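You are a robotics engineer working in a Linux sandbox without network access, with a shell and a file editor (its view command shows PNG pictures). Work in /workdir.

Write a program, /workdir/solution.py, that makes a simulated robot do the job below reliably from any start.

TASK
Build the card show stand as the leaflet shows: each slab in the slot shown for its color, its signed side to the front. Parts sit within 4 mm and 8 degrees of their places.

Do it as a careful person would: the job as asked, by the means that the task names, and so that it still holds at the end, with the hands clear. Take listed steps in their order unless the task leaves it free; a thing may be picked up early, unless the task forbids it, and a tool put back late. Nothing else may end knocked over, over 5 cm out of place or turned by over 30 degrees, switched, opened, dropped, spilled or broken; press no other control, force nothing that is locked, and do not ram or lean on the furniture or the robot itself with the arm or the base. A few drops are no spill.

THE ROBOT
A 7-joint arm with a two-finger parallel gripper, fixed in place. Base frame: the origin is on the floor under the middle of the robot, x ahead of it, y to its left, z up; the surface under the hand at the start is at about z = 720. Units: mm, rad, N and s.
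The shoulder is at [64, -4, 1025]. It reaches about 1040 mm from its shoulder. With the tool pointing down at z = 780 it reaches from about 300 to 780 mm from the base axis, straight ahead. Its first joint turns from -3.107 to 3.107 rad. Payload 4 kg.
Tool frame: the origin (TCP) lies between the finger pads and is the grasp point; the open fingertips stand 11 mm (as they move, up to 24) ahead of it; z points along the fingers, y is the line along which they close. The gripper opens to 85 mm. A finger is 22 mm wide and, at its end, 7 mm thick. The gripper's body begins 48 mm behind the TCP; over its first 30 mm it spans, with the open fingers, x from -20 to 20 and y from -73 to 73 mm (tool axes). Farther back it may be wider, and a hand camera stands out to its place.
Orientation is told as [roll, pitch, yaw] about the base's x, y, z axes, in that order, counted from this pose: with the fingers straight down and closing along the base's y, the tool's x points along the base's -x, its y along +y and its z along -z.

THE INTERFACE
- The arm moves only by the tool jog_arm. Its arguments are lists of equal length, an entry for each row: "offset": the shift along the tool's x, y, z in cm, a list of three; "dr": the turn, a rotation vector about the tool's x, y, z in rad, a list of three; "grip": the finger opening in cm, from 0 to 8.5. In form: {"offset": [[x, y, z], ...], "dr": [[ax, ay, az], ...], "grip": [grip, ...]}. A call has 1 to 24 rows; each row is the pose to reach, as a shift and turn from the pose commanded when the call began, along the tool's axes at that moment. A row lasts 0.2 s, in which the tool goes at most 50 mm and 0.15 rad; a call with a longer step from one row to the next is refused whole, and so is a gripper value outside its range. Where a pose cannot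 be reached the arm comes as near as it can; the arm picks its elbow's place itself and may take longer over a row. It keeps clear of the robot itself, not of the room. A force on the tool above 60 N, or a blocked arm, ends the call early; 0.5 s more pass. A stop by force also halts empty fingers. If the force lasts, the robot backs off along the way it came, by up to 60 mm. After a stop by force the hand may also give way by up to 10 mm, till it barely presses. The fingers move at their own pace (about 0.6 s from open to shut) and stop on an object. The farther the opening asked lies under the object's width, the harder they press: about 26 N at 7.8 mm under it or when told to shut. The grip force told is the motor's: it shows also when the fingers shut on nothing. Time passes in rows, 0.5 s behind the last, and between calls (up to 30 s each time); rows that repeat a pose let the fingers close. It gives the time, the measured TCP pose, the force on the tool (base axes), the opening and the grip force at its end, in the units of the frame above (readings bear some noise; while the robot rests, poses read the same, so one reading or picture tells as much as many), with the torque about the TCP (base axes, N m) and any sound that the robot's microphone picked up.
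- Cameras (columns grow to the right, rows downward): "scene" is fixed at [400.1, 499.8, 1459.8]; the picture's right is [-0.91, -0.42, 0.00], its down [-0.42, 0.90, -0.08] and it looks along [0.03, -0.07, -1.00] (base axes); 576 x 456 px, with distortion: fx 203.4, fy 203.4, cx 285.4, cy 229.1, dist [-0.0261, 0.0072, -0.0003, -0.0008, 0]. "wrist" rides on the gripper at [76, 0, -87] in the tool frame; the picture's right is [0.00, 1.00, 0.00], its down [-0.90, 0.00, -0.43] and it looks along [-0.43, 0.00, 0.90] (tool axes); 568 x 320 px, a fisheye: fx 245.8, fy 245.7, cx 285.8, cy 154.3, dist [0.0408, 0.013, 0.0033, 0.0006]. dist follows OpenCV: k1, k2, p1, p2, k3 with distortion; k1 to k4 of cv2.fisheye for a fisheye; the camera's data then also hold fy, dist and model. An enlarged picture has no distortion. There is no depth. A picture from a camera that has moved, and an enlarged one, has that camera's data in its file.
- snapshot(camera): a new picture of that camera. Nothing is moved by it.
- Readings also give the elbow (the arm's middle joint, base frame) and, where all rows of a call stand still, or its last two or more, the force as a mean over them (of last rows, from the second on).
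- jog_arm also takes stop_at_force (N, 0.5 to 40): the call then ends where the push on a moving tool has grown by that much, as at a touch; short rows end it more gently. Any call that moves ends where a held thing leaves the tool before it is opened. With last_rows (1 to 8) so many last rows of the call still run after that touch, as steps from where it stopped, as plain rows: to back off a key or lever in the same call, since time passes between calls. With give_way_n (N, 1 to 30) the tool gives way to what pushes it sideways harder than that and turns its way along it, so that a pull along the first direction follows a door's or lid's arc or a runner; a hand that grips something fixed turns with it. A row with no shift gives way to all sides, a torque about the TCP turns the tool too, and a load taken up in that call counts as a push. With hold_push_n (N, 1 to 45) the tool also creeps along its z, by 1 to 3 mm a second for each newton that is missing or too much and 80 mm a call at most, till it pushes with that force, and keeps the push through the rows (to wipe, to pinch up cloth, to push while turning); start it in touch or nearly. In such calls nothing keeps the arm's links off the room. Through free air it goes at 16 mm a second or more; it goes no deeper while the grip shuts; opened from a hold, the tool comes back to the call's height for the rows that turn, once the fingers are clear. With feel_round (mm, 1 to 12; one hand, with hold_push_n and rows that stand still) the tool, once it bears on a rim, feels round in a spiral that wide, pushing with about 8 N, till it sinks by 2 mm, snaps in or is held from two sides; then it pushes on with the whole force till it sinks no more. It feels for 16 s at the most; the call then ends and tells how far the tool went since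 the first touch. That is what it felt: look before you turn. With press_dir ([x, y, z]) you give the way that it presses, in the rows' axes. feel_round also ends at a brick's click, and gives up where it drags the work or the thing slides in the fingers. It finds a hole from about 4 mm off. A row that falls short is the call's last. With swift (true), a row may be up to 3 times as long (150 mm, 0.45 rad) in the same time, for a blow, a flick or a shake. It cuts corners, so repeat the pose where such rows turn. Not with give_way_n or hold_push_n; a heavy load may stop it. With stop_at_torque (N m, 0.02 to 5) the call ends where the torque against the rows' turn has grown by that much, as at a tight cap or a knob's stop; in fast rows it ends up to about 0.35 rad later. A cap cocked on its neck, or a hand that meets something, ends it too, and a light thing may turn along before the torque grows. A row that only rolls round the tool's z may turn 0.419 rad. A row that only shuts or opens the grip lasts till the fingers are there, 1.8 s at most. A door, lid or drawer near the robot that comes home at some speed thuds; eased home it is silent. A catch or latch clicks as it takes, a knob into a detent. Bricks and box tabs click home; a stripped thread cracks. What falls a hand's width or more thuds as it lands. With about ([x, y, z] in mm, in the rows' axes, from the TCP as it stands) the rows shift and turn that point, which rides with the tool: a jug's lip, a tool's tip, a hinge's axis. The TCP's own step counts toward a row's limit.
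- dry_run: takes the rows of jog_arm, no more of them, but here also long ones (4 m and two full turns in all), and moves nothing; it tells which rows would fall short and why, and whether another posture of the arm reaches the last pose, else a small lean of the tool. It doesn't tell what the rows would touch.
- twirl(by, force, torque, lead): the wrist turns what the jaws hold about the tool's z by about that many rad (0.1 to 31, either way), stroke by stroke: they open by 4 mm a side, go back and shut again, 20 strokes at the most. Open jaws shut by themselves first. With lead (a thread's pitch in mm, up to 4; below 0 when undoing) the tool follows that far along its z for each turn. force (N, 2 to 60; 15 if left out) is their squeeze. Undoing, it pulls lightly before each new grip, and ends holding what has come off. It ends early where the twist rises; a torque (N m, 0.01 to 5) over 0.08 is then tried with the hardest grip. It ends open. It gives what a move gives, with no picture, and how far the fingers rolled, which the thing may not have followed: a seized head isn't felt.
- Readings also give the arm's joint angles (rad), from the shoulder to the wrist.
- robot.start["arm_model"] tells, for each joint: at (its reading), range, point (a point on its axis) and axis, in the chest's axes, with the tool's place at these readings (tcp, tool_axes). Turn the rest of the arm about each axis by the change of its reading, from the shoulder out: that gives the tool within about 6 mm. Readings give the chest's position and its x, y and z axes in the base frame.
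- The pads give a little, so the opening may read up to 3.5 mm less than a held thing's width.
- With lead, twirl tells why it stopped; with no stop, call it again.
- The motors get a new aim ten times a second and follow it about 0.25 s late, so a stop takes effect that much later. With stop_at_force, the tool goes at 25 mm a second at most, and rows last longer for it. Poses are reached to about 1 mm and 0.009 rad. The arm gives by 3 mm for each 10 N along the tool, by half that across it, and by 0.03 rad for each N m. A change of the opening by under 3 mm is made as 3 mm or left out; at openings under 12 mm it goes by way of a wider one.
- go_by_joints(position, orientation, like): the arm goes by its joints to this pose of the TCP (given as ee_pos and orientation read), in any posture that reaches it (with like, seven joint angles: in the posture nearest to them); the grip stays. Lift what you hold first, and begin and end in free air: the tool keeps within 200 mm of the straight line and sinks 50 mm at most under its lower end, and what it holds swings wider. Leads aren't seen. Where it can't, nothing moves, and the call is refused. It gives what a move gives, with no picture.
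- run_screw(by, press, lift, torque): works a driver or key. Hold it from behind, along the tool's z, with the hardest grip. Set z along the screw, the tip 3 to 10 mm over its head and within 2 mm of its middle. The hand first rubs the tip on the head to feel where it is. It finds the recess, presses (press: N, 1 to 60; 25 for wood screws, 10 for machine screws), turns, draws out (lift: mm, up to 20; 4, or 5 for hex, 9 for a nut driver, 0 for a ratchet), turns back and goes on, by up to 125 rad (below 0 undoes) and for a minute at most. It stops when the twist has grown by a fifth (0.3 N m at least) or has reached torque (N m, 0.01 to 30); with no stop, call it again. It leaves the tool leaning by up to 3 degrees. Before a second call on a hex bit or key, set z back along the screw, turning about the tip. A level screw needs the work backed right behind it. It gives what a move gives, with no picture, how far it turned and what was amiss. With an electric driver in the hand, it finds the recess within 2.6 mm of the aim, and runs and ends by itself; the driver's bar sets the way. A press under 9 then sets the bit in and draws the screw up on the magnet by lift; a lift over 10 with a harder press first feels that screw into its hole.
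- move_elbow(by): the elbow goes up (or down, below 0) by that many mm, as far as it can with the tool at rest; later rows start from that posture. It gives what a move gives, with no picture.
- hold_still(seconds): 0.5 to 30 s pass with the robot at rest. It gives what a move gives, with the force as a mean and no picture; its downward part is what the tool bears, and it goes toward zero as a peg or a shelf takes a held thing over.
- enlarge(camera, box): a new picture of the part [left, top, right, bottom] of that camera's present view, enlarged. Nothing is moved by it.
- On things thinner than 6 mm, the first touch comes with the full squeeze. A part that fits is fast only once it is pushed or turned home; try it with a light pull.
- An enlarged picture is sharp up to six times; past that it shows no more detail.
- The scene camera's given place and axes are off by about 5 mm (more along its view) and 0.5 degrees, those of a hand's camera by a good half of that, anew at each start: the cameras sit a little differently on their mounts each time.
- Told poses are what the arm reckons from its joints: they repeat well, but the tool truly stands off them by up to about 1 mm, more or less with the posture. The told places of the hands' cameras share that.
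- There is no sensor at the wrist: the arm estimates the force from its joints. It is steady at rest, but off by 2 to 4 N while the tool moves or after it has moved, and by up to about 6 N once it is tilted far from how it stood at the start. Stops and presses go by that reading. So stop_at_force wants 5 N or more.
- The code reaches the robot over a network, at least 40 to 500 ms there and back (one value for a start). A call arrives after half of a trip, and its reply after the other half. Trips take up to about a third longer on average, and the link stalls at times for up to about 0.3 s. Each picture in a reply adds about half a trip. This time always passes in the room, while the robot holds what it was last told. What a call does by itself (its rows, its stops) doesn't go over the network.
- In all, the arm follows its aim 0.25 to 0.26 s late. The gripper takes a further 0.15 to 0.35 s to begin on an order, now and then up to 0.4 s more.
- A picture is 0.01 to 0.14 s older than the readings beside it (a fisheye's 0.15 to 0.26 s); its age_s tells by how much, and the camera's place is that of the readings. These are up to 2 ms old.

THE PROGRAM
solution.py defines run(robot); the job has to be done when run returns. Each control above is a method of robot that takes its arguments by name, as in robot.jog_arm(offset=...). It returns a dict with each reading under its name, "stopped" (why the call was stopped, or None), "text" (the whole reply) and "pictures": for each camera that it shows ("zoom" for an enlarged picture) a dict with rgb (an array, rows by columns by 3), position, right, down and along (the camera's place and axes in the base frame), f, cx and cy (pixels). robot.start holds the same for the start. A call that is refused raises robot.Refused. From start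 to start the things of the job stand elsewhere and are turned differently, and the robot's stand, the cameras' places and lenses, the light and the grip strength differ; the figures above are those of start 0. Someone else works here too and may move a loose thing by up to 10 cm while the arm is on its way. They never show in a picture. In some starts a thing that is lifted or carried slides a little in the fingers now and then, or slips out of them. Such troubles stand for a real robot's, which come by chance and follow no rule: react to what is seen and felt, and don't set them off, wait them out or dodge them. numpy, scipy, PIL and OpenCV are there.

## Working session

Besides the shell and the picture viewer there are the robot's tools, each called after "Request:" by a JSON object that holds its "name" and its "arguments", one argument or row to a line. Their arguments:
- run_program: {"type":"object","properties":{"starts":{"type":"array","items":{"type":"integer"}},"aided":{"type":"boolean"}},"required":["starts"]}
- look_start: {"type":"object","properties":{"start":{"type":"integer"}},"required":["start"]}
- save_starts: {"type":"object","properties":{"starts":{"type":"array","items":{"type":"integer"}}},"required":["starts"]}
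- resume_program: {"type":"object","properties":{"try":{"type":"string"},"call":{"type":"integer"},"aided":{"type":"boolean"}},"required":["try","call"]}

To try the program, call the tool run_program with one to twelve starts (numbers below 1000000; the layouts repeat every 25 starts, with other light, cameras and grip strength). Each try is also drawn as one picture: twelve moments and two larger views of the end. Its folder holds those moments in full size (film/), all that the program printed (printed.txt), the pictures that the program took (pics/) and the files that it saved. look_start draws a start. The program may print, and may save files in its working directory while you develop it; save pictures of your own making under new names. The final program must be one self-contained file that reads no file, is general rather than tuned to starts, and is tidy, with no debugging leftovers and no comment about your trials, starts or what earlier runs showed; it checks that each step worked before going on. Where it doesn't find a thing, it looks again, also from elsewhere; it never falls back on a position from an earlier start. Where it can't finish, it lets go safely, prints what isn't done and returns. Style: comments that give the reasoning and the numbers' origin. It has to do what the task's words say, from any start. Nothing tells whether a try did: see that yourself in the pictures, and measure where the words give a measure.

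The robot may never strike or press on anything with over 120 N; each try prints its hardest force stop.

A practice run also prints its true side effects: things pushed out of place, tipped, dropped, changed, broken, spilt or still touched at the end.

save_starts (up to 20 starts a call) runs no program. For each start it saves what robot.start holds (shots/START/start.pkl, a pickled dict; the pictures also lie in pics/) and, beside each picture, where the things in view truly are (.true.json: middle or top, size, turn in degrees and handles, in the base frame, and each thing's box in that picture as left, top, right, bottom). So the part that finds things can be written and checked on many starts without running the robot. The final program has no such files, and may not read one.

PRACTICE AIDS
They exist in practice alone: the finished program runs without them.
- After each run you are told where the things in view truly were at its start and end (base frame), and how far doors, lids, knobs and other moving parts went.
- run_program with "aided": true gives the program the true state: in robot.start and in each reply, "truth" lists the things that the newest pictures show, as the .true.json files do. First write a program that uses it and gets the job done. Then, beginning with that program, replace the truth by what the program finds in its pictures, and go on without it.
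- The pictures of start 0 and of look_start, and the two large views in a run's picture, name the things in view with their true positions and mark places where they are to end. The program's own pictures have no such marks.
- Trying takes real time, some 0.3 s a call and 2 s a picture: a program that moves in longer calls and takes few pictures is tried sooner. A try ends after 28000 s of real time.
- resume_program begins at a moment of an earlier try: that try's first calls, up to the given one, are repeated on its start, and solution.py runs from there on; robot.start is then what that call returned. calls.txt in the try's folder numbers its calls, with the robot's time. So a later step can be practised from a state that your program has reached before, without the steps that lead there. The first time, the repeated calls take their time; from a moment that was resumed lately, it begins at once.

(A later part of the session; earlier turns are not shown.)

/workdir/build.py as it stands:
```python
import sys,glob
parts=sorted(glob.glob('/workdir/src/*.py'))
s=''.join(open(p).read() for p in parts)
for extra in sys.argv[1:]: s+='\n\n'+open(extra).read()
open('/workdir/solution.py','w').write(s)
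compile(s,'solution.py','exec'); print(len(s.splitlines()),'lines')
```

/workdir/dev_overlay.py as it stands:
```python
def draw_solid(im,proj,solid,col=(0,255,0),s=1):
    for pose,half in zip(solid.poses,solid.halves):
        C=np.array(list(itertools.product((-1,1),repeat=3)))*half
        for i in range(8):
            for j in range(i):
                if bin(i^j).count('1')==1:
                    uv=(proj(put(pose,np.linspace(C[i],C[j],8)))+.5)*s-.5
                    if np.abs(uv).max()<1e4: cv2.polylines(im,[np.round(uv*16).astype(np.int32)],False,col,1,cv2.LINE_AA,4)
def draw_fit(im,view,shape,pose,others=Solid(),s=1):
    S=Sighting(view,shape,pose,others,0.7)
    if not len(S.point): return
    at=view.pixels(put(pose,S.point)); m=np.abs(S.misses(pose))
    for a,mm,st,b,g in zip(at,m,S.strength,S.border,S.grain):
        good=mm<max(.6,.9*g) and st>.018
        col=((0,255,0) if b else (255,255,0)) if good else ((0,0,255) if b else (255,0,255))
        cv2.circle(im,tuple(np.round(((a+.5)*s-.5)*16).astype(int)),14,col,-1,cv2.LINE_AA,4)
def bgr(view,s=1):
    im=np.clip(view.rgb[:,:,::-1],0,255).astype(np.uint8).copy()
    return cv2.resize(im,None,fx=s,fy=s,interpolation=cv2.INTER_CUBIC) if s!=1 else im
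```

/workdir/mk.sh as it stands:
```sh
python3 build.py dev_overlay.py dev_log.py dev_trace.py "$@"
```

```bash
cd /workdir; rm -rf src_v7; cp -r src src_v7; sh mk.sh dev_drop.py
```

```text
2662 lines
```

Request:
{"name": "run_program", "arguments": {
  "starts": [150,151,152,153,154,155,156,157,158,159,160,161],
  "aided": true
}}

```text
start 150: the program ran to its end; ended at 2228 s after 956 calls; force stops 0; side effects: riser slab yellow on the floor; picture: runs/033_start150/film.png
truly, at the start (base frame, mm): display base middle [441.0, 252.0, 732.0], turned -41.0 degrees; short post middle [263.0, 536.0, 766.0], turned -52.0 degrees; short post middle [226.0, 583.0, 766.0], turned -52.0 degrees; slotted rail middle [139.0, 478.0, 751.0], turned -52.0 degrees; tall post middle [299.0, 488.0, 799.0], turned -52.0 degrees; tall post middle [189.0, 631.0, 799.0], turned -52.0 degrees; slotted rail middle [193.0, 520.0, 751.0], turned -52.0 degrees; autograph slab middle [635.0, -11.0, 794.0], turned -56.0 degrees; autograph slab middle [631.0, 111.0, 794.0], turned 124.0 degrees; autograph slab middle [581.0, -47.0, 794.0], turned 124.0 degrees; autograph slab middle [689.0, 25.0, 794.0], turned -56.0 degrees; autograph slab middle [523.0, 39.0, 794.0], turned -56.0 degrees; autograph slab middle [577.0, 75.0, 794.0], turned -56.0 degrees; sorting block middle [606.0, 32.0, 734.0], turned -56.0 degrees
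truly, at the end (base frame, mm): display base middle [441.0, 252.0, 732.0], turned -41.0 degrees; short post middle [363.0, 320.0, 770.0], turned -131.0 degrees; short post middle [519.0, 184.0, 770.0], turned 49.0 degrees; slotted rail middle [478.0, 296.0, 870.0], turned 139.0 degrees; tall post middle [401.0, 363.0, 803.0], turned 139.0 degrees; tall post middle [556.0, 228.0, 803.0], turned -131.0 degrees; slotted rail middle [441.0, 252.0, 805.0], turned 139.0 degrees; autograph slab middle [367.0, 234.0, 797.0], turned -41.0 degrees; autograph slab middle [406.0, 277.0, 869.0], turned -41.0 degrees; autograph slab middle [476.0, 225.0, 869.0], turned -41.0 degrees; autograph slab middle [445.0, 325.0, 934.0], turned -41.0 degrees; autograph slab middle [511.0, 267.0, 934.0], turned -41.0 degrees; sorting block middle [606.0, 32.0, 734.0], turned -56.0 degrees; card show stand leaflet middle [761.0, 495.0, 853.0], turned -45.0 degrees
   34 #17   untwist [ 3.06 -0.95  1.63  0.84  0.85  1.85  1.2 ] -> [ 0.56  0.04  0.07  1.68 -0.01  1.43 -0.07] None
  200 #106 DROP left tall post [378. 400. 770.]
  201 #107 TROUBLE in deliver injected drop poa:1.00 w 0.0 F [0.3, -0.7, 1.3] 
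Trying again: injected drop.
 1014 #537 DROP yellow slab [437. 180. 794.]
 1016 #538 TROUBLE in deliver injected drop sye:1.00 w 0.0 F [1.7, -3.5, 1.0] 
Trying again: injected drop.
 1159 #596 TROUBLE in carry the part slipped out of the fingers sye:0.94 w 17.7 F [0.8, -1.6, 0.5] stopped in row 1: the held thing left th
Trying again: the part slipped out of the fingers.
Trying again: the yellow slab was not found.
Trying again: the yellow slab was not found.
Not done: yellow slab
 2228 #956 done, real 3810 s, cpu 1190 s

start 151: the program ran to its end; ended at 1525 s after 814 calls; force stops 0; side effects: none; picture: runs/033_start151/film.png
truly, at the start (base frame, mm): display base middle [390.0, 351.0, 732.0], turned 118.0 degrees; short post middle [199.0, 616.0, 766.0], turned -44.0 degrees; short post middle [155.0, 657.0, 766.0], turned -44.0 degrees; slotted rail middle [85.0, 540.0, 751.0], turned -44.0 degrees; tall post middle [242.0, 574.0, 799.0], turned -44.0 degrees; tall post middle [112.0, 699.0, 799.0], turned -44.0 degrees; slotted rail middle [132.0, 590.0, 751.0], turned -44.0 degrees; autograph slab middle [591.0, 55.0, 794.0], turned -43.0 degrees; autograph slab middle [559.0, 173.0, 794.0], turned 137.0 degrees; autograph slab middle [546.0, 7.0, 794.0], turned 137.0 degrees; autograph slab middle [635.0, 102.0, 794.0], turned -43.0 degrees; autograph slab middle [471.0, 78.0, 794.0], turned -43.0 degrees; autograph slab middle [515.0, 126.0, 794.0], turned -43.0 degrees; foam block middle [131.0, 589.0, 730.0], turned -44.0 degrees
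truly, at the end (base frame, mm): display base middle [390.0, 351.0, 732.0], turned 119.0 degrees; short post middle [341.0, 442.0, 770.0], turned -151.0 degrees; slotted rail middle [339.0, 324.0, 870.0], turned -61.0 degrees; tall post middle [388.0, 233.0, 803.0], turned 28.0 degrees; tall post middle [290.0, 414.0, 803.0], turned 28.0 degrees; slotted rail middle [390.0, 351.0, 805.0], turned -61.0 degrees; autograph slab middle [462.0, 340.0, 797.0], turned 119.0 degrees; autograph slab middle [419.0, 417.0, 797.0], turned 119.0 degrees; autograph slab middle [411.0, 313.0, 869.0], turned 118.0 degrees; autograph slab middle [369.0, 390.0, 869.0], turned 119.0 degrees; autograph slab middle [360.0, 285.0, 934.0], turned 119.0 degrees; autograph slab middle [318.0, 363.0, 934.0], turned 119.0 degrees
  261 #161 TROUBLE in see_loose the top rail is not where it was rwa:0.16 w 50.0 F [0.9, -3.4, 4.5] 
Trying again: the top rail is not where it was.
  296 #185   no grip top rail cpu 18
  346 #193 TROUBLE in pick the top rail could not be gripped where it was  w 0.0 F [1.5, -0.3, 1.3] 
Trying again: the top rail could not be gripped where it was.
  564 #322 DROP right short post [290. 527. 769.]
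  566 #323 TROUBLE in deliver injected drop poa:1.00 w 0.0 F [0.5, -1.8, -0.1] 
Trying again: injected drop.
 1194 #655 DROP yellow slab [546. 217. 904.]
 1196 #656 TROUBLE in deliver injected drop sye:1.00 w 0.0 F [0.8, -3.5, -0.1] 
Trying again: injected drop.
The stand is built.
 1525 #814 done, real 2507 s, cpu 387 s

start 152: the program ran to its end; ended at 2248 s after 917 calls; force stops 0; side effects: none; picture: runs/033_start152/film.png
truly, at the start (base frame, mm): display base middle [431.0, 270.0, 732.0], turned 141.0 degrees; short post middle [318.0, 532.0, 766.0], turned -41.0 degrees; short post middle [273.0, 572.0, 766.0], turned -41.0 degrees; slotted rail middle [208.0, 452.0, 751.0], turned -41.0 degrees; tall post middle [363.0, 492.0, 799.0], turned -41.0 degrees; tall post middle [228.0, 611.0, 799.0], turned -41.0 degrees; slotted rail middle [253.0, 503.0, 751.0], turned -41.0 degrees; autograph slab middle [739.0, 6.0, 794.0], turned -41.0 degrees; autograph slab middle [703.0, 124.0, 794.0], turned 139.0 degrees; autograph slab middle [696.0, -43.0, 794.0], turned 139.0 degrees; autograph slab middle [782.0, 55.0, 794.0], turned -41.0 degrees; autograph slab middle [618.0, 26.0, 794.0], turned -41.0 degrees; autograph slab middle [661.0, 75.0, 794.0], turned -41.0 degrees; sorting block middle [700.0, 41.0, 734.0], turned -41.0 degrees
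truly, at the end (base frame, mm): display base middle [431.0, 270.0, 732.0], turned 141.0 degrees; short post middle [511.0, 205.0, 770.0], turned 51.0 degrees; short post middle [351.0, 336.0, 770.0], turned 51.0 degrees; slotted rail middle [395.0, 225.0, 870.0], turned -39.0 degrees; tall post middle [315.0, 290.0, 803.0], turned 51.0 degrees; slotted rail middle [431.0, 270.0, 805.0], turned -40.0 degrees; autograph slab middle [502.0, 287.0, 797.0], turned 141.0 degrees; autograph slab middle [433.0, 343.0, 797.0], turned 141.0 degrees; autograph slab middle [465.0, 242.0, 869.0], turned 140.0 degrees; autograph slab middle [396.0, 299.0, 869.0], turned 140.0 degrees; autograph slab middle [432.0, 201.0, 934.0], turned 141.0 degrees; autograph slab middle [357.0, 249.0, 934.0], turned 141.0 degrees; card show stand leaflet middle [815.0, 465.0, 853.0], turned -34.0 degrees
  141 #68 DROP left tall post [461. 299. 769.]
  143 #69 TROUBLE in deliver injected drop poa:1.00 w 0.0 F [0.4, 0.6, -0.8] 
Trying again: injected drop.
  698 #360 DROP purple slab [ 361.  253. 1000.]
  700 #361 TROUBLE in deliver injected drop spu:1.00 w 0.0 F [-0.5, 1.0, 2.3] 
Trying again: injected drop.
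  789 #398 TROUBLE in find_fallen a move was cut short (stopped in row 5: the arm was blocked (forearm on something outside); the commanded pose is now the measured one) spu:1.00 bwa:0.98 sye:1.00 sre:0.97 sbl:1.00 sgr:0.99 sor:0.96 rwa:0.96 tpa:1.00 w 85.1 F [0.2, -1.8, 1.4] stopped in row 5: the arm was blocked (f
Trying again: a move was cut short (stopped in row 5: the arm was blocked (forearm on something outside); the commanded pose is now the measured one).
Trying again: the purple slab was not found.
 1552 #703   untwist [ 1.39  1.01  0.43  1.59 -1.73 -0.65  0.69] -> [ 0.84  0.06  0.02  1.65 -0.    1.43 -0.11] None
Trying again: the purple slab was not found.
 1991 #833   untwist [-0.18  1.41 -0.72  0.67  2.71 -1.19 -1.36] -> [ 0.32  0.04 -0.09  1.68  0.    1.43 -0.06] None
Not done: purple slab
 2248 #917 done, real 3488 s, cpu 946 s

start 153: the program ran to its end; ended at 1117 s after 663 calls; force stops 0; side effects: none; picture: runs/033_start153/film.png
truly, at the start (base frame, mm): display base middle [411.0, 347.0, 732.0], turned -159.0 degrees; short post middle [274.0, 612.0, 766.0], turned -48.0 degrees; short post middle [234.0, 657.0, 766.0], turned -48.0 degrees; slotted rail middle [155.0, 546.0, 751.0], turned -48.0 degrees; tall post middle [314.0, 568.0, 799.0], turned -48.0 degrees; tall post middle [194.0, 702.0, 799.0], turned -48.0 degrees; slotted rail middle [205.0, 591.0, 751.0], turned -48.0 degrees; autograph slab middle [683.0, 0.0, 794.0], turned -53.0 degrees; autograph slab middle [672.0, 122.0, 794.0], turned 127.0 degrees; autograph slab middle [632.0, -40.0, 794.0], turned 127.0 degrees; autograph slab middle [735.0, 39.0, 794.0], turned -53.0 degrees; autograph slab middle [568.0, 43.0, 794.0], turned -53.0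 degrees; autograph slab middle [620.0, 82.0, 794.0], turned -53.0 degrees; foam block middle [205.0, 591.0, 730.0], turned -48.0 degrees
truly, at the end (base frame, mm): display base middle [411.0, 347.0, 732.0], turned -159.0 degrees; short post middle [506.0, 384.0, 770.0], turned -69.0 degrees; short post middle [315.0, 310.0, 770.0], turned -159.0 degrees; slotted rail middle [431.0, 293.0, 870.0], turned 21.0 degrees; tall post middle [528.0, 330.0, 803.0], turned 111.0 degrees; tall post middle [336.0, 256.0, 803.0], turned 21.0 degrees; slotted rail middle [410.0, 347.0, 805.0], turned -159.0 degrees; autograph slab middle [431.0, 417.0, 797.0], turned -159.0 degrees; autograph slab middle [349.0, 385.0, 797.0], turned -159.0 degrees; autograph slab middle [452.0, 363.0, 869.0], turned -159.0 degrees; autograph slab middle [369.0, 330.0, 869.0], turned -159.0 degrees; autograph slab middle [473.0, 308.0, 934.0], turned -159.0 degrees; autograph slab middle [391.0, 277.0, 934.0], turned -159.0 degrees
  160 #102 DROP right tall post [210. 682. 843.]
  161 #103 TROUBLE in deliver injected drop poa:1.00 w 0.0 F [1.1, 0.7, -0.4] 
Trying again: injected drop.
  504 #322 DROP orange slab [570.  44. 852.]
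  505 #323 TROUBLE in deliver injected drop sor:1.00 w 0.0 F [0.6, 0.1, 0.2] 
Trying again: injected drop.
The stand is built.
 1116 #663 done, real 1905 s, cpu 256 s

start 154: the program ran to its end; ended at 1141 s after 667 calls; force stops 0; side effects: none; picture: runs/033_start154/film.png
truly, at the start (base frame, mm): display base middle [515.0, 371.0, 732.0], turned 78.0 degrees; short post middle [347.0, 655.0, 766.0], turned -40.0 degrees; short post middle [301.0, 693.0, 766.0], turned -40.0 degrees; slotted rail middle [239.0, 572.0, 751.0], turned -40.0 degrees; tall post middle [393.0, 616.0, 799.0], turned -40.0 degrees; tall post middle [255.0, 731.0, 799.0], turned -40.0 degrees; slotted rail middle [282.0, 624.0, 751.0], turned -40.0 degrees; autograph slab middle [779.0, 87.0, 794.0], turned -41.0 degrees; autograph slab middle [743.0, 205.0, 794.0], turned 139.0 degrees; autograph slab middle [736.0, 38.0, 794.0], turned 139.0 degrees; autograph slab middle [821.0, 136.0, 794.0], turned -41.0 degrees; autograph slab middle [658.0, 107.0, 794.0], turned -41.0 degrees; autograph slab middle [700.0, 156.0, 794.0], turned -41.0 degrees; foam block middle [282.0, 623.0, 730.0], turned -40.0 degrees
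truly, at the end (base frame, mm): display base middle [515.0, 371.0, 732.0], turned 78.0 degrees; short post middle [494.0, 270.0, 770.0], turned -12.0 degrees; slotted rail middle [459.0, 383.0, 870.0], turned -102.0 degrees; tall post middle [437.0, 282.0, 803.0], turned -12.0 degrees; tall post middle [480.0, 483.0, 803.0], turned -12.0 degrees; slotted rail middle [515.0, 371.0, 805.0], turned -102.0 degrees; autograph slab middle [562.0, 316.0, 797.0], turned 78.0 degrees; autograph slab middle [581.0, 402.0, 797.0], turned 78.0 degrees; autograph slab middle [506.0, 327.0, 869.0], turned 78.0 degrees; autograph slab middle [524.0, 413.0, 869.0], turned 78.0 degrees; autograph slab middle [449.0, 339.0, 934.0], turned 78.0 degrees; autograph slab middle [468.0, 426.0, 934.0], turned 78.0 degrees
  299 #196 DROP right short post [537. 471. 882.]
  301 #197 TROUBLE in deliver injected drop poa:1.00 w 0.0 F [0.7, 0.4, -1.6] 
Trying again: injected drop.
  418 #247 TROUBLE in see_loose the middle rail is not where it was rwa:0.14 w 50.4 F [0.1, 1.7, -0.9] 
Trying again: the middle rail is not where it was.
  713 #429 DROP blue slab [589. 379. 961.]
  715 #430 TROUBLE in deliver injected drop sbl:1.00 w 0.0 F [-0.2, 1.7, -0.5] 
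Trying again: injected drop.
The stand is built.
 1140 #667 done, real 1829 s, cpu 242 s

start 155: the program ran to its end; ended at 1487 s after 757 calls; force stops 0; side effects: none; picture: runs/033_start155/film.png
truly, at the start (base frame, mm): display base middle [455.0, 338.0, 732.0], turned 163.0 degrees; short post middle [279.0, 594.0, 766.0], turned -43.0 degrees; short post middle [236.0, 635.0, 766.0], turned -43.0 degrees; slotted rail middle [167.0, 517.0, 751.0], turned -43.0 degrees; tall post middle [323.0, 553.0, 799.0], turned -43.0 degrees; tall post middle [192.0, 676.0, 799.0], turned -43.0 degrees; slotted rail middle [213.0, 567.0, 751.0], turned -43.0 degrees; autograph slab middle [687.0, 45.0, 794.0], turned -42.0 degrees; autograph slab middle [653.0, 163.0, 794.0], turned 138.0 degrees; autograph slab middle [644.0, -4.0, 794.0], turned 138.0 degrees; autograph slab middle [731.0, 93.0, 794.0], turned -42.0 degrees; autograph slab middle [566.0, 66.0, 794.0], turned -42.0 degrees; autograph slab middle [610.0, 114.0, 794.0], turned -42.0 degrees; sorting block middle [648.0, 80.0, 734.0], turned -42.0 degrees
truly, at the end (base frame, mm): display base middle [455.0, 338.0, 732.0], turned 163.0 degrees; short post middle [554.0, 308.0, 770.0], turned 73.0 degrees; short post middle [357.0, 368.0, 770.0], turned 163.0 degrees; slotted rail middle [439.0, 282.0, 870.0], turned -17.0 degrees; tall post middle [537.0, 252.0, 803.0], turned 73.0 degrees; tall post middle [340.0, 313.0, 803.0], turned 162.0 degrees; slotted rail middle [455.0, 338.0, 805.0], turned 163.0 degrees; autograph slab middle [515.0, 381.0, 797.0], turned 163.0 degrees; autograph slab middle [431.0, 406.0, 797.0], turned 163.0 degrees; autograph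 slab middle [497.0, 325.0, 869.0], turned 163.0 degrees; autograph slab middle [413.0, 351.0, 869.0], turned 163.0 degrees; autograph slab middle [481.0, 269.0, 934.0], turned 163.0 degrees; autograph slab middle [397.0, 295.0, 934.0], turned 162.0 degrees
  172 #96 DROP right tall post [276. 562. 844.]
  173 #97 TROUBLE in deliver injected drop poa:1.00 w 0.0 F [0.6, 0.0, 0.2] 
Trying again: injected drop.
  252 #134   no grip right tall post cpu 5
  291 #140 TROUBLE in pick the right tall post could not be gripped where it was  w 0.0 F [0.5, -0.3, 0.4] 
Trying again: the right tall post could not be gripped where it was.
  501 #240   no grip top rail cpu 27
  544 #246 TROUBLE in pick the top rail could not be gripped where it was  w 0.0 F [-1.0, 0.2, 1.0] 
Trying again: the top rail could not be gripped where it was.
 1121 #583 DROP red slab [515. 381. 793.]
 1123 #584 TROUBLE in deliver injected drop sre:1.00 w 0.0 F [0.8, 1.6, 0.4] 
Trying again: injected drop.
 1239 #637 TROUBLE in pick the fingers missed the red slab sre:0.85 w 27.0 F [0.1, 0.8, 0.6] 
Trying again: the fingers missed the red slab.
The stand is built.
 1487 #757 done, real 2628 s, cpu 491 s

start 156: the program ran to its end; ended at 1461 s after 851 calls; force stops 0; side effects: none; picture: runs/033_start156/film.png
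truly, at the start (base frame, mm): display base middle [442.0, 325.0, 732.0], turned 138.0 degrees; short post middle [304.0, 631.0, 766.0], turned -32.0 degrees; short post middle [253.0, 662.0, 766.0], turned -32.0 degrees; slotted rail middle [208.0, 534.0, 751.0], turned -32.0 degrees; tall post middle [355.0, 599.0, 799.0], turned -32.0 degrees; tall post middle [202.0, 694.0, 799.0], turned -32.0 degrees; slotted rail middle [244.0, 591.0, 751.0], turned -32.0 degrees; autograph slab middle [688.0, 76.0, 794.0], turned -68.0 degrees; autograph slab middle [708.0, 197.0, 794.0], turned 112.0 degrees; autograph slab middle [628.0, 51.0, 794.0], turned 112.0 degrees; autograph slab middle [748.0, 101.0, 794.0], turned -68.0 degrees; autograph slab middle [588.0, 147.0, 794.0], turned -68.0 degrees; autograph slab middle [648.0, 172.0, 794.0], turned -68.0 degrees; foam block middle [244.0, 591.0, 730.0], turned -32.0 degrees
truly, at the end (base frame, mm): display base middle [442.0, 326.0, 732.0], turned 138.0 degrees; short post middle [519.0, 257.0, 770.0], turned 48.0 degrees; short post middle [365.0, 394.0, 770.0], turned 48.0 degrees; slotted rail middle [403.0, 282.0, 870.0], turned -42.0 degrees; tall post middle [480.0, 214.0, 803.0], turned -42.0 degrees; tall post middle [326.0, 351.0, 803.0], turned 49.0 degrees; slotted rail middle [442.0, 326.0, 805.0], turned -42.0 degrees; autograph slab middle [513.0, 339.0, 797.0], turned 138.0 degrees; autograph slab middle [448.0, 397.0, 797.0], turned 138.0 degrees; autograph slab middle [475.0, 296.0, 869.0], turned 138.0 degrees; autograph slab middle [410.0, 354.0, 869.0], turned 138.0 degrees; autograph slab middle [436.0, 253.0, 934.0], turned 139.0 degrees; autograph slab middle [370.0, 312.0, 934.0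], turned 139.0 degrees
  118 #62 DROP left tall post [479. 310. 769.]
  119 #63 TROUBLE in deliver injected drop poa:1.00 w 18.8 F [-0.5, 2.5, 6.6] 
Trying again: injected drop.
  510 #319 TROUBLE in insert the right short post does not go in poa:0.92 bwa:1.00 w 19.9 F [1.5, 1.2, 1.5] 
Trying again: the right short post does not go in.
  583 #382 TROUBLE in insert the right short post does not go in poa:0.94 bwa:1.00 w 19.9 F [-0.3, 1.3, 0.8] 
Trying again: the right short post does not go in.
  860 #557 DROP green slab [503. 268. 856.]
  862 #558 TROUBLE in deliver injected drop sgr:1.00 w 0.0 F [0.5, 0.1, 0.4] 
Trying again: injected drop.
 1011 #616 TROUBLE in carry the green slab can't be put in as it is held sgr:0.83 w 80.0 F [-0.3, 1.9, 0.3] 
Trying again: the green slab can't be put in as it is held.
The stand is built.
 1460 #851 done, real 2368 s, cpu 344 s

start 157: the program ran to its end; ended at 2262 s after 1295 calls; force stops 0; side effects: none; picture: runs/033_start157/film.png
truly, at the start (base frame, mm): display base middle [556.0, 391.0, 732.0], turned -34.0 degrees; short post middle [362.0, 630.0, 766.0], turned -40.0 degrees; short post middle [316.0, 669.0, 766.0], turned -40.0 degrees; slotted rail middle [253.0, 548.0, 751.0], turned -40.0 degrees; tall post middle [407.0, 591.0, 799.0], turned -40.0 degrees; tall post middle [270.0, 707.0, 799.0], turned -40.0 degrees; slotted rail middle [297.0, 600.0, 751.0], turned -40.0 degrees; autograph slab middle [745.0, 119.0, 794.0], turned -39.0 degrees; autograph slab middle [704.0, 235.0, 794.0], turned 141.0 degrees; autograph slab middle [704.0, 69.0, 794.0], turned 141.0 degrees; autograph slab middle [785.0, 170.0, 794.0], turned -39.0 degrees; autograph slab middle [623.0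, 134.0, 794.0], turned -39.0 degrees; autograph slab middle [664.0, 184.0, 794.0], turned -39.0 degrees; foam block middle [296.0, 599.0, 730.0], turned -40.0 degrees
truly, at the end (base frame, mm): display base middle [552.0, 394.0, 732.0], turned -34.0 degrees; short post middle [466.0, 451.0, 770.0], turned -124.0 degrees; short post middle [637.0, 335.0, 770.0], turned -124.0 degrees; slotted rail middle [585.0, 441.0, 870.0], turned -34.0 degrees; tall post middle [499.0, 499.0, 803.0], turned -34.0 degrees; tall post middle [670.0, 383.0, 803.0], turned -34.0 degrees; slotted rail middle [552.0, 393.0, 805.0], turned -34.0 degrees; autograph slab middle [483.0, 370.0, 797.0], turned -34.0 degrees; autograph slab middle [556.0, 321.0, 797.0], turned -34.0 degrees; autograph slab middle [519.0, 422.0, 869.0], turned -34.0 degrees; autograph slab middle [589.0, 368.0, 869.0], turned -35.0 degrees; autograph slab middle [548.0, 467.0, 934.0], turned -34.0 degrees; autograph slab middle [710.0, 282.0, 760.0], turned -31.0 degrees; sorting block middle [703.0, 151.0, 734.0], turned -39.0 degrees
  232 #154 TROUBLE in insert the right tall post does not go in poa:0.92 bwa:1.00 w 19.9 F [-0.2, -0.6, -1.5] 
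Trying again: the right tall post does not go in.
  305 #216 TROUBLE in insert the right tall post does not go in poa:0.87 bwa:1.00 w 19.9 F [1.7, -2.1, -1.6] 
Trying again: the right tall post does not go in.
  511 #351 DROP right short post [639. 332. 852.]
  512 #352 TROUBLE in deliver injected drop poa:1.00 w 0.0 F [0.9, -2.6, 1.1] 
Trying again: injected drop.
  706 #444 TROUBLE in pick the part slipped out of the fingers rwa:1.00 w 0.0 F [0.6, -1.5, -0.4] stopped in row 7: the held thing left th
Trying again: the part slipped out of the fingers.
  888 #546 DROP purple slab [ 648.  334. 1040.]
  890 #547 TROUBLE in deliver injected drop spu:0.98 w 0.0 F [2.0, -1.8, 0.7] 
Trying again: injected drop.
 1009 #591   no grip purple slab cpu 4
 1039 #598 TROUBLE in pick the purple slab could not be gripped where it was  w 0.0 F [0.0, -0.5, 0.1] 
Trying again: the purple slab could not be gripped where it was.
 1182 #662   no grip purple slab cpu 2
 1207 #668 TROUBLE in pick the purple slab could not be gripped where it was spu:1.00 w 0.0 F [-0.4, -1.3, -0.1] 
Trying again: the purple slab could not be gripped where it was.
 1360 #733   no grip purple slab cpu 3
 1360 #733 TROUBLE in pick the purple slab could not be gripped where it was spu:0.94 w 85.0 F [0.5, -4.5, 0.3] 
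Trying again: the purple slab could not be gripped where it was.
 1730 #958 TROUBLE in insert the yellow slab does not go in sye:1.00 bwa:0.96 w 6.3 F [0.4, -1.6, -1.0] 
Trying again: the yellow slab does not go in.
 1801 #1019 TROUBLE in insert the yellow slab does not go in sye:1.00 bwa:0.92 w 6.3 F [0.9, -1.2, 0.2] 
Trying again: the yellow slab does not go in.
 1885 #1086 TROUBLE in insert the yellow slab does not go in sye:1.00 tpa:1.00 w 6.3 F [1.8, -1.9, -0.9] 
Trying again: the yellow slab does not go in.
 1958 #1148 TROUBLE in insert the yellow slab does not go in sye:1.00 tpa:1.00 w 6.3 F [0.4, -1.8, 1.0] 
Trying again: the yellow slab does not go in.
Not done: purple slab
 2262 #1295 done, real 3280 s, cpu 490 s

start 158: the program ran to its end; ended at 1722 s after 877 calls; force stops 0; side effects: none; picture: runs/033_start158/film.png
truly, at the start (base frame, mm): display base middle [445.0, 320.0, 732.0], turned -147.0 degrees; short post middle [274.0, 600.0, 766.0], turned -49.0 degrees; short post middle [235.0, 646.0, 766.0], turned -49.0 degrees; slotted rail middle [153.0, 536.0, 751.0], turned -49.0 degrees; tall post middle [313.0, 555.0, 799.0], turned -49.0 degrees; tall post middle [196.0, 691.0, 799.0], turned -49.0 degrees; slotted rail middle [205.0, 581.0, 751.0], turned -49.0 degrees; autograph slab middle [677.0, 37.0, 794.0], turned -42.0 degrees; autograph slab middle [642.0, 154.0, 794.0], turned 138.0 degrees; autograph slab middle [633.0, -12.0, 794.0], turned 138.0 degrees; autograph slab middle [720.0, 85.0, 794.0], turned -42.0 degrees; autograph slab middle [556.0, 57.0, 794.0], turned -42.0 degrees; autograph slab middle [599.0, 105.0, 794.0], turned -42.0 degrees; foam block middle [204.0, 580.0, 730.0],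 turned -49.0 degrees
truly, at the end (base frame, mm): display base middle [445.0, 320.0, 732.0], turned -147.0 degrees; short post middle [531.0, 376.0, 770.0], turned 124.0 degrees; short post middle [359.0, 263.0, 770.0], turned -147.0 degrees; slotted rail middle [477.0, 272.0, 870.0], turned 33.0 degrees; tall post middle [563.0, 328.0, 803.0], turned 123.0 degrees; tall post middle [391.0, 215.0, 803.0], turned 124.0 degrees; slotted rail middle [446.0, 320.0, 805.0], turned -147.0 degrees; autograph slab middle [451.0, 393.0, 797.0], turned -147.0 degrees; autograph slab middle [377.0, 344.0, 797.0], turned -147.0 degrees; autograph slab middle [482.0, 344.0, 869.0], turned -147.0 degrees; autograph slab middle [410.0, 295.0, 869.0], turned -147.0 degrees; autograph slab middle [514.0, 296.0, 934.0], turned -146.0 degrees; autograph slab middle [440.0, 248.0, 934.0], turned -147.0 degrees
  350 #237 DROP middle rail [417. 378. 882.]
  351 #238 TROUBLE in deliver injected drop rwa:1.00 w 0.0 F [-0.5, 0.4, -0.9] 
Trying again: injected drop.
  801 #502 DROP yellow slab [ 543.  257. 1041.]
  802 #503 TROUBLE in deliver injected drop sye:1.00 w 0.0 F [1.0, -1.7, -2.9] 
Trying again: injected drop.
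  904 #543   untwist [ 0.42  0.79  0.4   0.98  2.74 -1.29 -2.41] -> [ 0.38  0.03  0.07  1.69 -0.    1.43 -0.04] None
  912 #548   no grip yellow slab cpu 2
  958 #555 TROUBLE in pick the yellow slab could not be gripped where it was  w 0.0 F [0.2, -0.6, 0.2] 
Trying again: the yellow slab could not be gripped where it was.
 1036 #592   no grip yellow slab cpu 2
 1078 #598 TROUBLE in pick the yellow slab could not be gripped where it was  w 0.0 F [-2.2, 0.8, -2.0] 
Trying again: the yellow slab could not be gripped where it was.
 1158 #636   no grip yellow slab cpu 6
 1200 #642 TROUBLE in pick the yellow slab could not be gripped where it was  w 0.0 F [0.9, -0.7, -2.4] 
Trying again: the yellow slab could not be gripped where it was.
 1279 #680   no grip yellow slab cpu 6
 1325 #687 TROUBLE in pick the yellow slab could not be gripped where it was  w 0.0 F [1.3, 0.5, -1.8] 
Trying again: the yellow slab could not be gripped where it was.
 1492 #761 TROUBLE in carry the part slipped out of the fingers sye:1.00 w 29.2 F [0.2, 1.6, -1.6] stopped in row 4: the held thing left th
Trying again: the part slipped out of the fingers.
The stand is built.
 1722 #877 done, real 2974 s, cpu 658 s

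start 159: the program ran to its end; ended at 1072 s after 612 calls; force stops 0; side effects: none; picture: runs/033_start159/film.png
truly, at the start (base frame, mm): display base middle [439.0, 334.0, 732.0], turned -61.0 degrees; short post middle [278.0, 600.0, 766.0], turned -49.0 degrees; short post middle [239.0, 646.0, 766.0], turned -49.0 degrees; slotted rail middle [158.0, 537.0, 751.0], turned -49.0 degrees; tall post middle [317.0, 555.0, 799.0], turned -49.0 degrees; tall post middle [200.0, 691.0, 799.0], turned -49.0 degrees; slotted rail middle [209.0, 581.0, 751.0], turned -49.0 degrees; autograph slab middle [666.0, 11.0, 794.0], turned -65.0 degrees; autograph slab middle [682.0, 133.0, 794.0], turned 115.0 degrees; autograph slab middle [607.0, -16.0, 794.0], turned 115.0 degrees; autograph slab middle [725.0, 39.0, 794.0], turned -65.0 degrees; autograph slab middle [564.0, 79.0, 794.0], turned -65.0 degrees; autograph slab middle [623.0, 106.0, 794.0], turned -65.0 degrees; sorting block middle [644.0, 59.0, 734.0], turned -65.0 degrees
truly, at the end (base frame, mm): display base middle [439.0, 334.0, 732.0], turned -61.0 degrees; short post middle [389.0, 423.0, 770.0], turned -150.0 degrees; short post middle [489.0, 244.0, 770.0], turned -151.0 degrees; slotted rail middle [490.0, 362.0, 870.0], turned 119.0 degrees; tall post middle [439.0, 452.0, 803.0], turned -61.0 degrees; tall post middle [540.0, 272.0, 803.0], turned -151.0 degrees; slotted rail middle [439.0, 334.0, 805.0], turned 119.0 degrees; autograph slab middle [367.0, 343.0, 797.0], turned -61.0 degrees; autograph slab middle [410.0, 268.0, 797.0], turned -61.0 degrees; autograph slab middle [418.0, 372.0, 869.0], turned -61.0 degrees; autograph slab middle [461.0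, 295.0, 869.0], turned -61.0 degrees; autograph slab middle [468.0, 401.0, 934.0], turned -61.0 degrees; autograph slab middle [511.0, 325.0, 934.0], turned -61.0 degrees
  312 #197 DROP right short post [489. 244. 821.]
  314 #198 TROUBLE in deliver injected drop poa:1.00 w 0.0 F [0.6, 0.5, 0.8] 
Trying again: injected drop.
  583 #356 DROP purple slab [623. 106. 945.]
  584 #357 TROUBLE in deliver injected drop spu:1.00 w 0.0 F [-0.3, -0.1, 1.8] 
Trying again: injected drop.
The stand is built.
 1072 #612 done, real 1790 s, cpu 244 s

start 160: the program ran to its end; ended at 1537 s after 718 calls; force stops 0; side effects: none; picture: runs/033_start160/film.png
truly, at the start (base frame, mm): display base middle [437.0, 305.0, 732.0], turned -42.0 degrees; short post middle [273.0, 591.0, 766.0], turned -48.0 degrees; short post middle [233.0, 636.0, 766.0], turned -48.0 degrees; slotted rail middle [154.0, 524.0, 751.0], turned -48.0 degrees; tall post middle [313.0, 546.0, 799.0], turned -48.0 degrees; tall post middle [193.0, 680.0, 799.0], turned -48.0 degrees; slotted rail middle [204.0, 570.0, 751.0], turned -48.0 degrees; autograph slab middle [685.0, 60.0, 794.0], turned -39.0 degrees; autograph slab middle [646.0, 177.0, 794.0], turned 141.0 degrees; autograph slab middle [644.0, 10.0, 794.0], turned 141.0 degrees; autograph slab middle [726.0, 111.0, 794.0], turned -39.0 degrees; autograph slab middle [563.0, 76.0, 794.0], turned -39.0 degrees; autograph slab middle [605.0, 127.0, 794.0], turned -39.0 degrees; foam block middle [204.0, 569.0, 730.0], turned -48.0 degrees
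truly, at the end (base frame, mm): display base middle [437.0, 305.0, 732.0], turned -42.0 degrees; short post middle [361.0, 374.0, 770.0], turned 48.0 degrees; short post middle [514.0, 237.0, 770.0], turned 48.0 degrees; slotted rail middle [476.0, 349.0, 870.0], turned -42.0 degrees; tall post middle [399.0, 417.0, 803.0], turned -42.0 degrees; tall post middle [553.0, 280.0, 803.0], turned -132.0 degrees; slotted rail middle [438.0, 305.0, 805.0], turned 138.0 degrees; autograph slab middle [366.0, 292.0, 797.0], turned -42.0 degrees; autograph slab middle [431.0, 234.0, 797.0], turned -42.0 degrees; autograph slab middle [404.0, 335.0, 869.0], turned -42.0 degrees; autograph slab middle [470.0, 276.0, 869.0], turned -42.0 degrees; autograph slab middle [443.0, 378.0, 934.0], turned -42.0 degrees; autograph slab middle [508.0, 320.0, 934.0], turned -42.0 degrees
  262 #138 DROP top rail [382. 433. 902.]
  263 #139 TROUBLE in deliver injected drop rwa:0.97 w 0.0 F [-1.8, 0.3, -0.6] 
Trying again: injected drop.
  875 #432 DROP blue slab [ 484.  273. 1021.]
  877 #433 TROUBLE in deliver injected drop sbl:1.00 w 0.0 F [0.0, -0.8, -1.7] 
Trying again: injected drop.
 1069 #509 TROUBLE in see_loose the blue slab is not where it was sbl:0.60 w 85.1 F [1.6, -0.7, -0.1] 
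Trying again: the blue slab is not where it was.
The stand is built.
 1536 #718 done, real 2358 s, cpu 360 s

start 161: the program ran to its end; ended at 965 s after 592 calls; force stops 0; side effects: none; picture: runs/033_start161/film.png
truly, at the start (base frame, mm): display base middle [424.0, 350.0, 732.0], turned -99.0 degrees; short post middle [280.0, 588.0, 766.0], turned -48.0 degrees; short post middle [240.0, 633.0, 766.0], turned -48.0 degrees; slotted rail middle [161.0, 522.0, 751.0], turned -48.0 degrees; tall post middle [320.0, 544.0, 799.0], turned -48.0 degrees; tall post middle [200.0, 678.0, 799.0], turned -48.0 degrees; slotted rail middle [212.0, 567.0, 751.0], turned -48.0 degrees; autograph slab middle [624.0, 52.0, 794.0], turned -46.0 degrees; autograph slab middle [598.0, 172.0, 794.0], turned 134.0 degrees; autograph slab middle [577.0, 7.0, 794.0], turned 134.0 degrees; autograph slab middle [671.0, 97.0, 794.0], turned -46.0 degrees; autograph slab middle [505.0, 82.0, 794.0], turned -46.0 degrees; autograph slab middle [552.0, 127.0, 794.0], turned -46.0 degrees; sorting block middle [588.0, 90.0, 734.0], turned -46.0 degrees
truly, at the end (base frame, mm): display base middle [424.0, 350.0, 732.0], turned -99.0 degrees; short post middle [440.0, 451.0, 770.0], turned 171.0 degrees; short post middle [408.0, 248.0, 770.0], turned -99.0 degrees; slotted rail middle [481.0, 341.0, 870.0], turned -99.0 degrees; tall post middle [497.0, 442.0, 803.0], turned 171.0 degrees; tall post middle [465.0, 239.0, 803.0], turned 171.0 degrees; slotted rail middle [424.0, 349.0, 805.0], turned -99.0 degrees; autograph slab middle [373.0, 403.0, 797.0], turned -99.0 degrees; autograph slab middle [360.0, 316.0, 797.0], turned -99.0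 degrees; autograph slab middle [431.0, 393.0, 869.0], turned -99.0 degrees; autograph slab middle [417.0, 305.0, 869.0], turned -99.0 degrees; autograph slab middle [488.0, 384.0, 934.0], turned -98.0 degrees; autograph slab middle [474.0, 297.0, 934.0], turned -99.0 degrees
  216 #139 DROP top rail [393. 423. 901.]
  218 #140 TROUBLE in deliver injected drop rwa:1.00 w 0.0 F [0.5, 1.4, -0.1] 
Trying again: injected drop.
  560 #378 DROP green slab [576.   7. 951.]
  561 #379 TROUBLE in deliver injected drop sgr:1.00 w 0.0 F [1.3, 1.4, -0.2] 
Trying again: injected drop.
The stand is built.
  965 #592 done, real 1692 s, cpu 242 s
```

```bash
cd /workdir && ls && ls runs | tail -20 && wc -l src/*.py && cat build.py mk.sh
```

```text
Z0.pkl
bench.sh
build.py
cal0.npy
cal0.py
cal1.py
cam.py
dev_drop.py
dev_extra.py
dev_log.py
dev_overlay.py
dev_resume.py
dev_trace.py
dev_x.py
drops.pkl
drops.py
ed.py
h0.py
h1.py
h2.py
held.pkl
hunt_dev.py
hunts.pkl
lib.py
meas.py
mk.sh
mkres.py
montage.py
mot.py
o1.txt
o2.txt
old_hunt.py
pics
prof
runs
shots
solution.py
src
src_v1
src_v2
src_v3
src_v4
src_v5
src_v6
src_v7
start0
t1.py
t10.py
t11.py
t12.py
t13.py
t14.py
t15.py
t16.py
t17.py
t18.py
t19.py
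t2.py
t20.py
t21.py
t22.py
t23.py
t24.py
t25.py
t26.py
t27.py
t28.py
t29.py
t3.py
t30.py
t31.py
t32.py
t33.py
t34.py
t35.py
t36.py
t37.py
t38.py
t39.py
t4.py
t40.py
t41.py
t42.py
t43.py
t44.py
t45.py
t46.py
t47.py
t48.py
t49.py
t5.py
t50.py
t51.py
t52.py
t53.py
t54.py
t6.py
t7.py
t8.py
t9.py
truthsum.py
x1.py
027_start134
027_start135
027_start136
028_start129
029_start129
030_start134
031_start134
032_start135
033_start150
033_start151
033_start152
033_start153
033_start154
033_start155
033_start156
033_start157
033_start158
033_start159
033_start160
033_start161
   224 src/a_geom.py
   217 src/b_parts.py
   597 src/c_vision.py
   312 src/d_motion.py
   357 src/e_plan.py
   771 src/f_build.py
  2478 total
import sys,glob
parts=sorted(glob.glob('/workdir/src/*.py'))
s=''.join(open(p).read() for p in parts)
for extra in sys.argv[1:]: s+='\n\n'+open(extra).read()
open('/workdir/solution.py','w').write(s)
compile(s,'solution.py','exec'); print(len(s.splitlines()),'lines')
python3 build.py dev_overlay.py dev_log.py dev_trace.py "$@"
```

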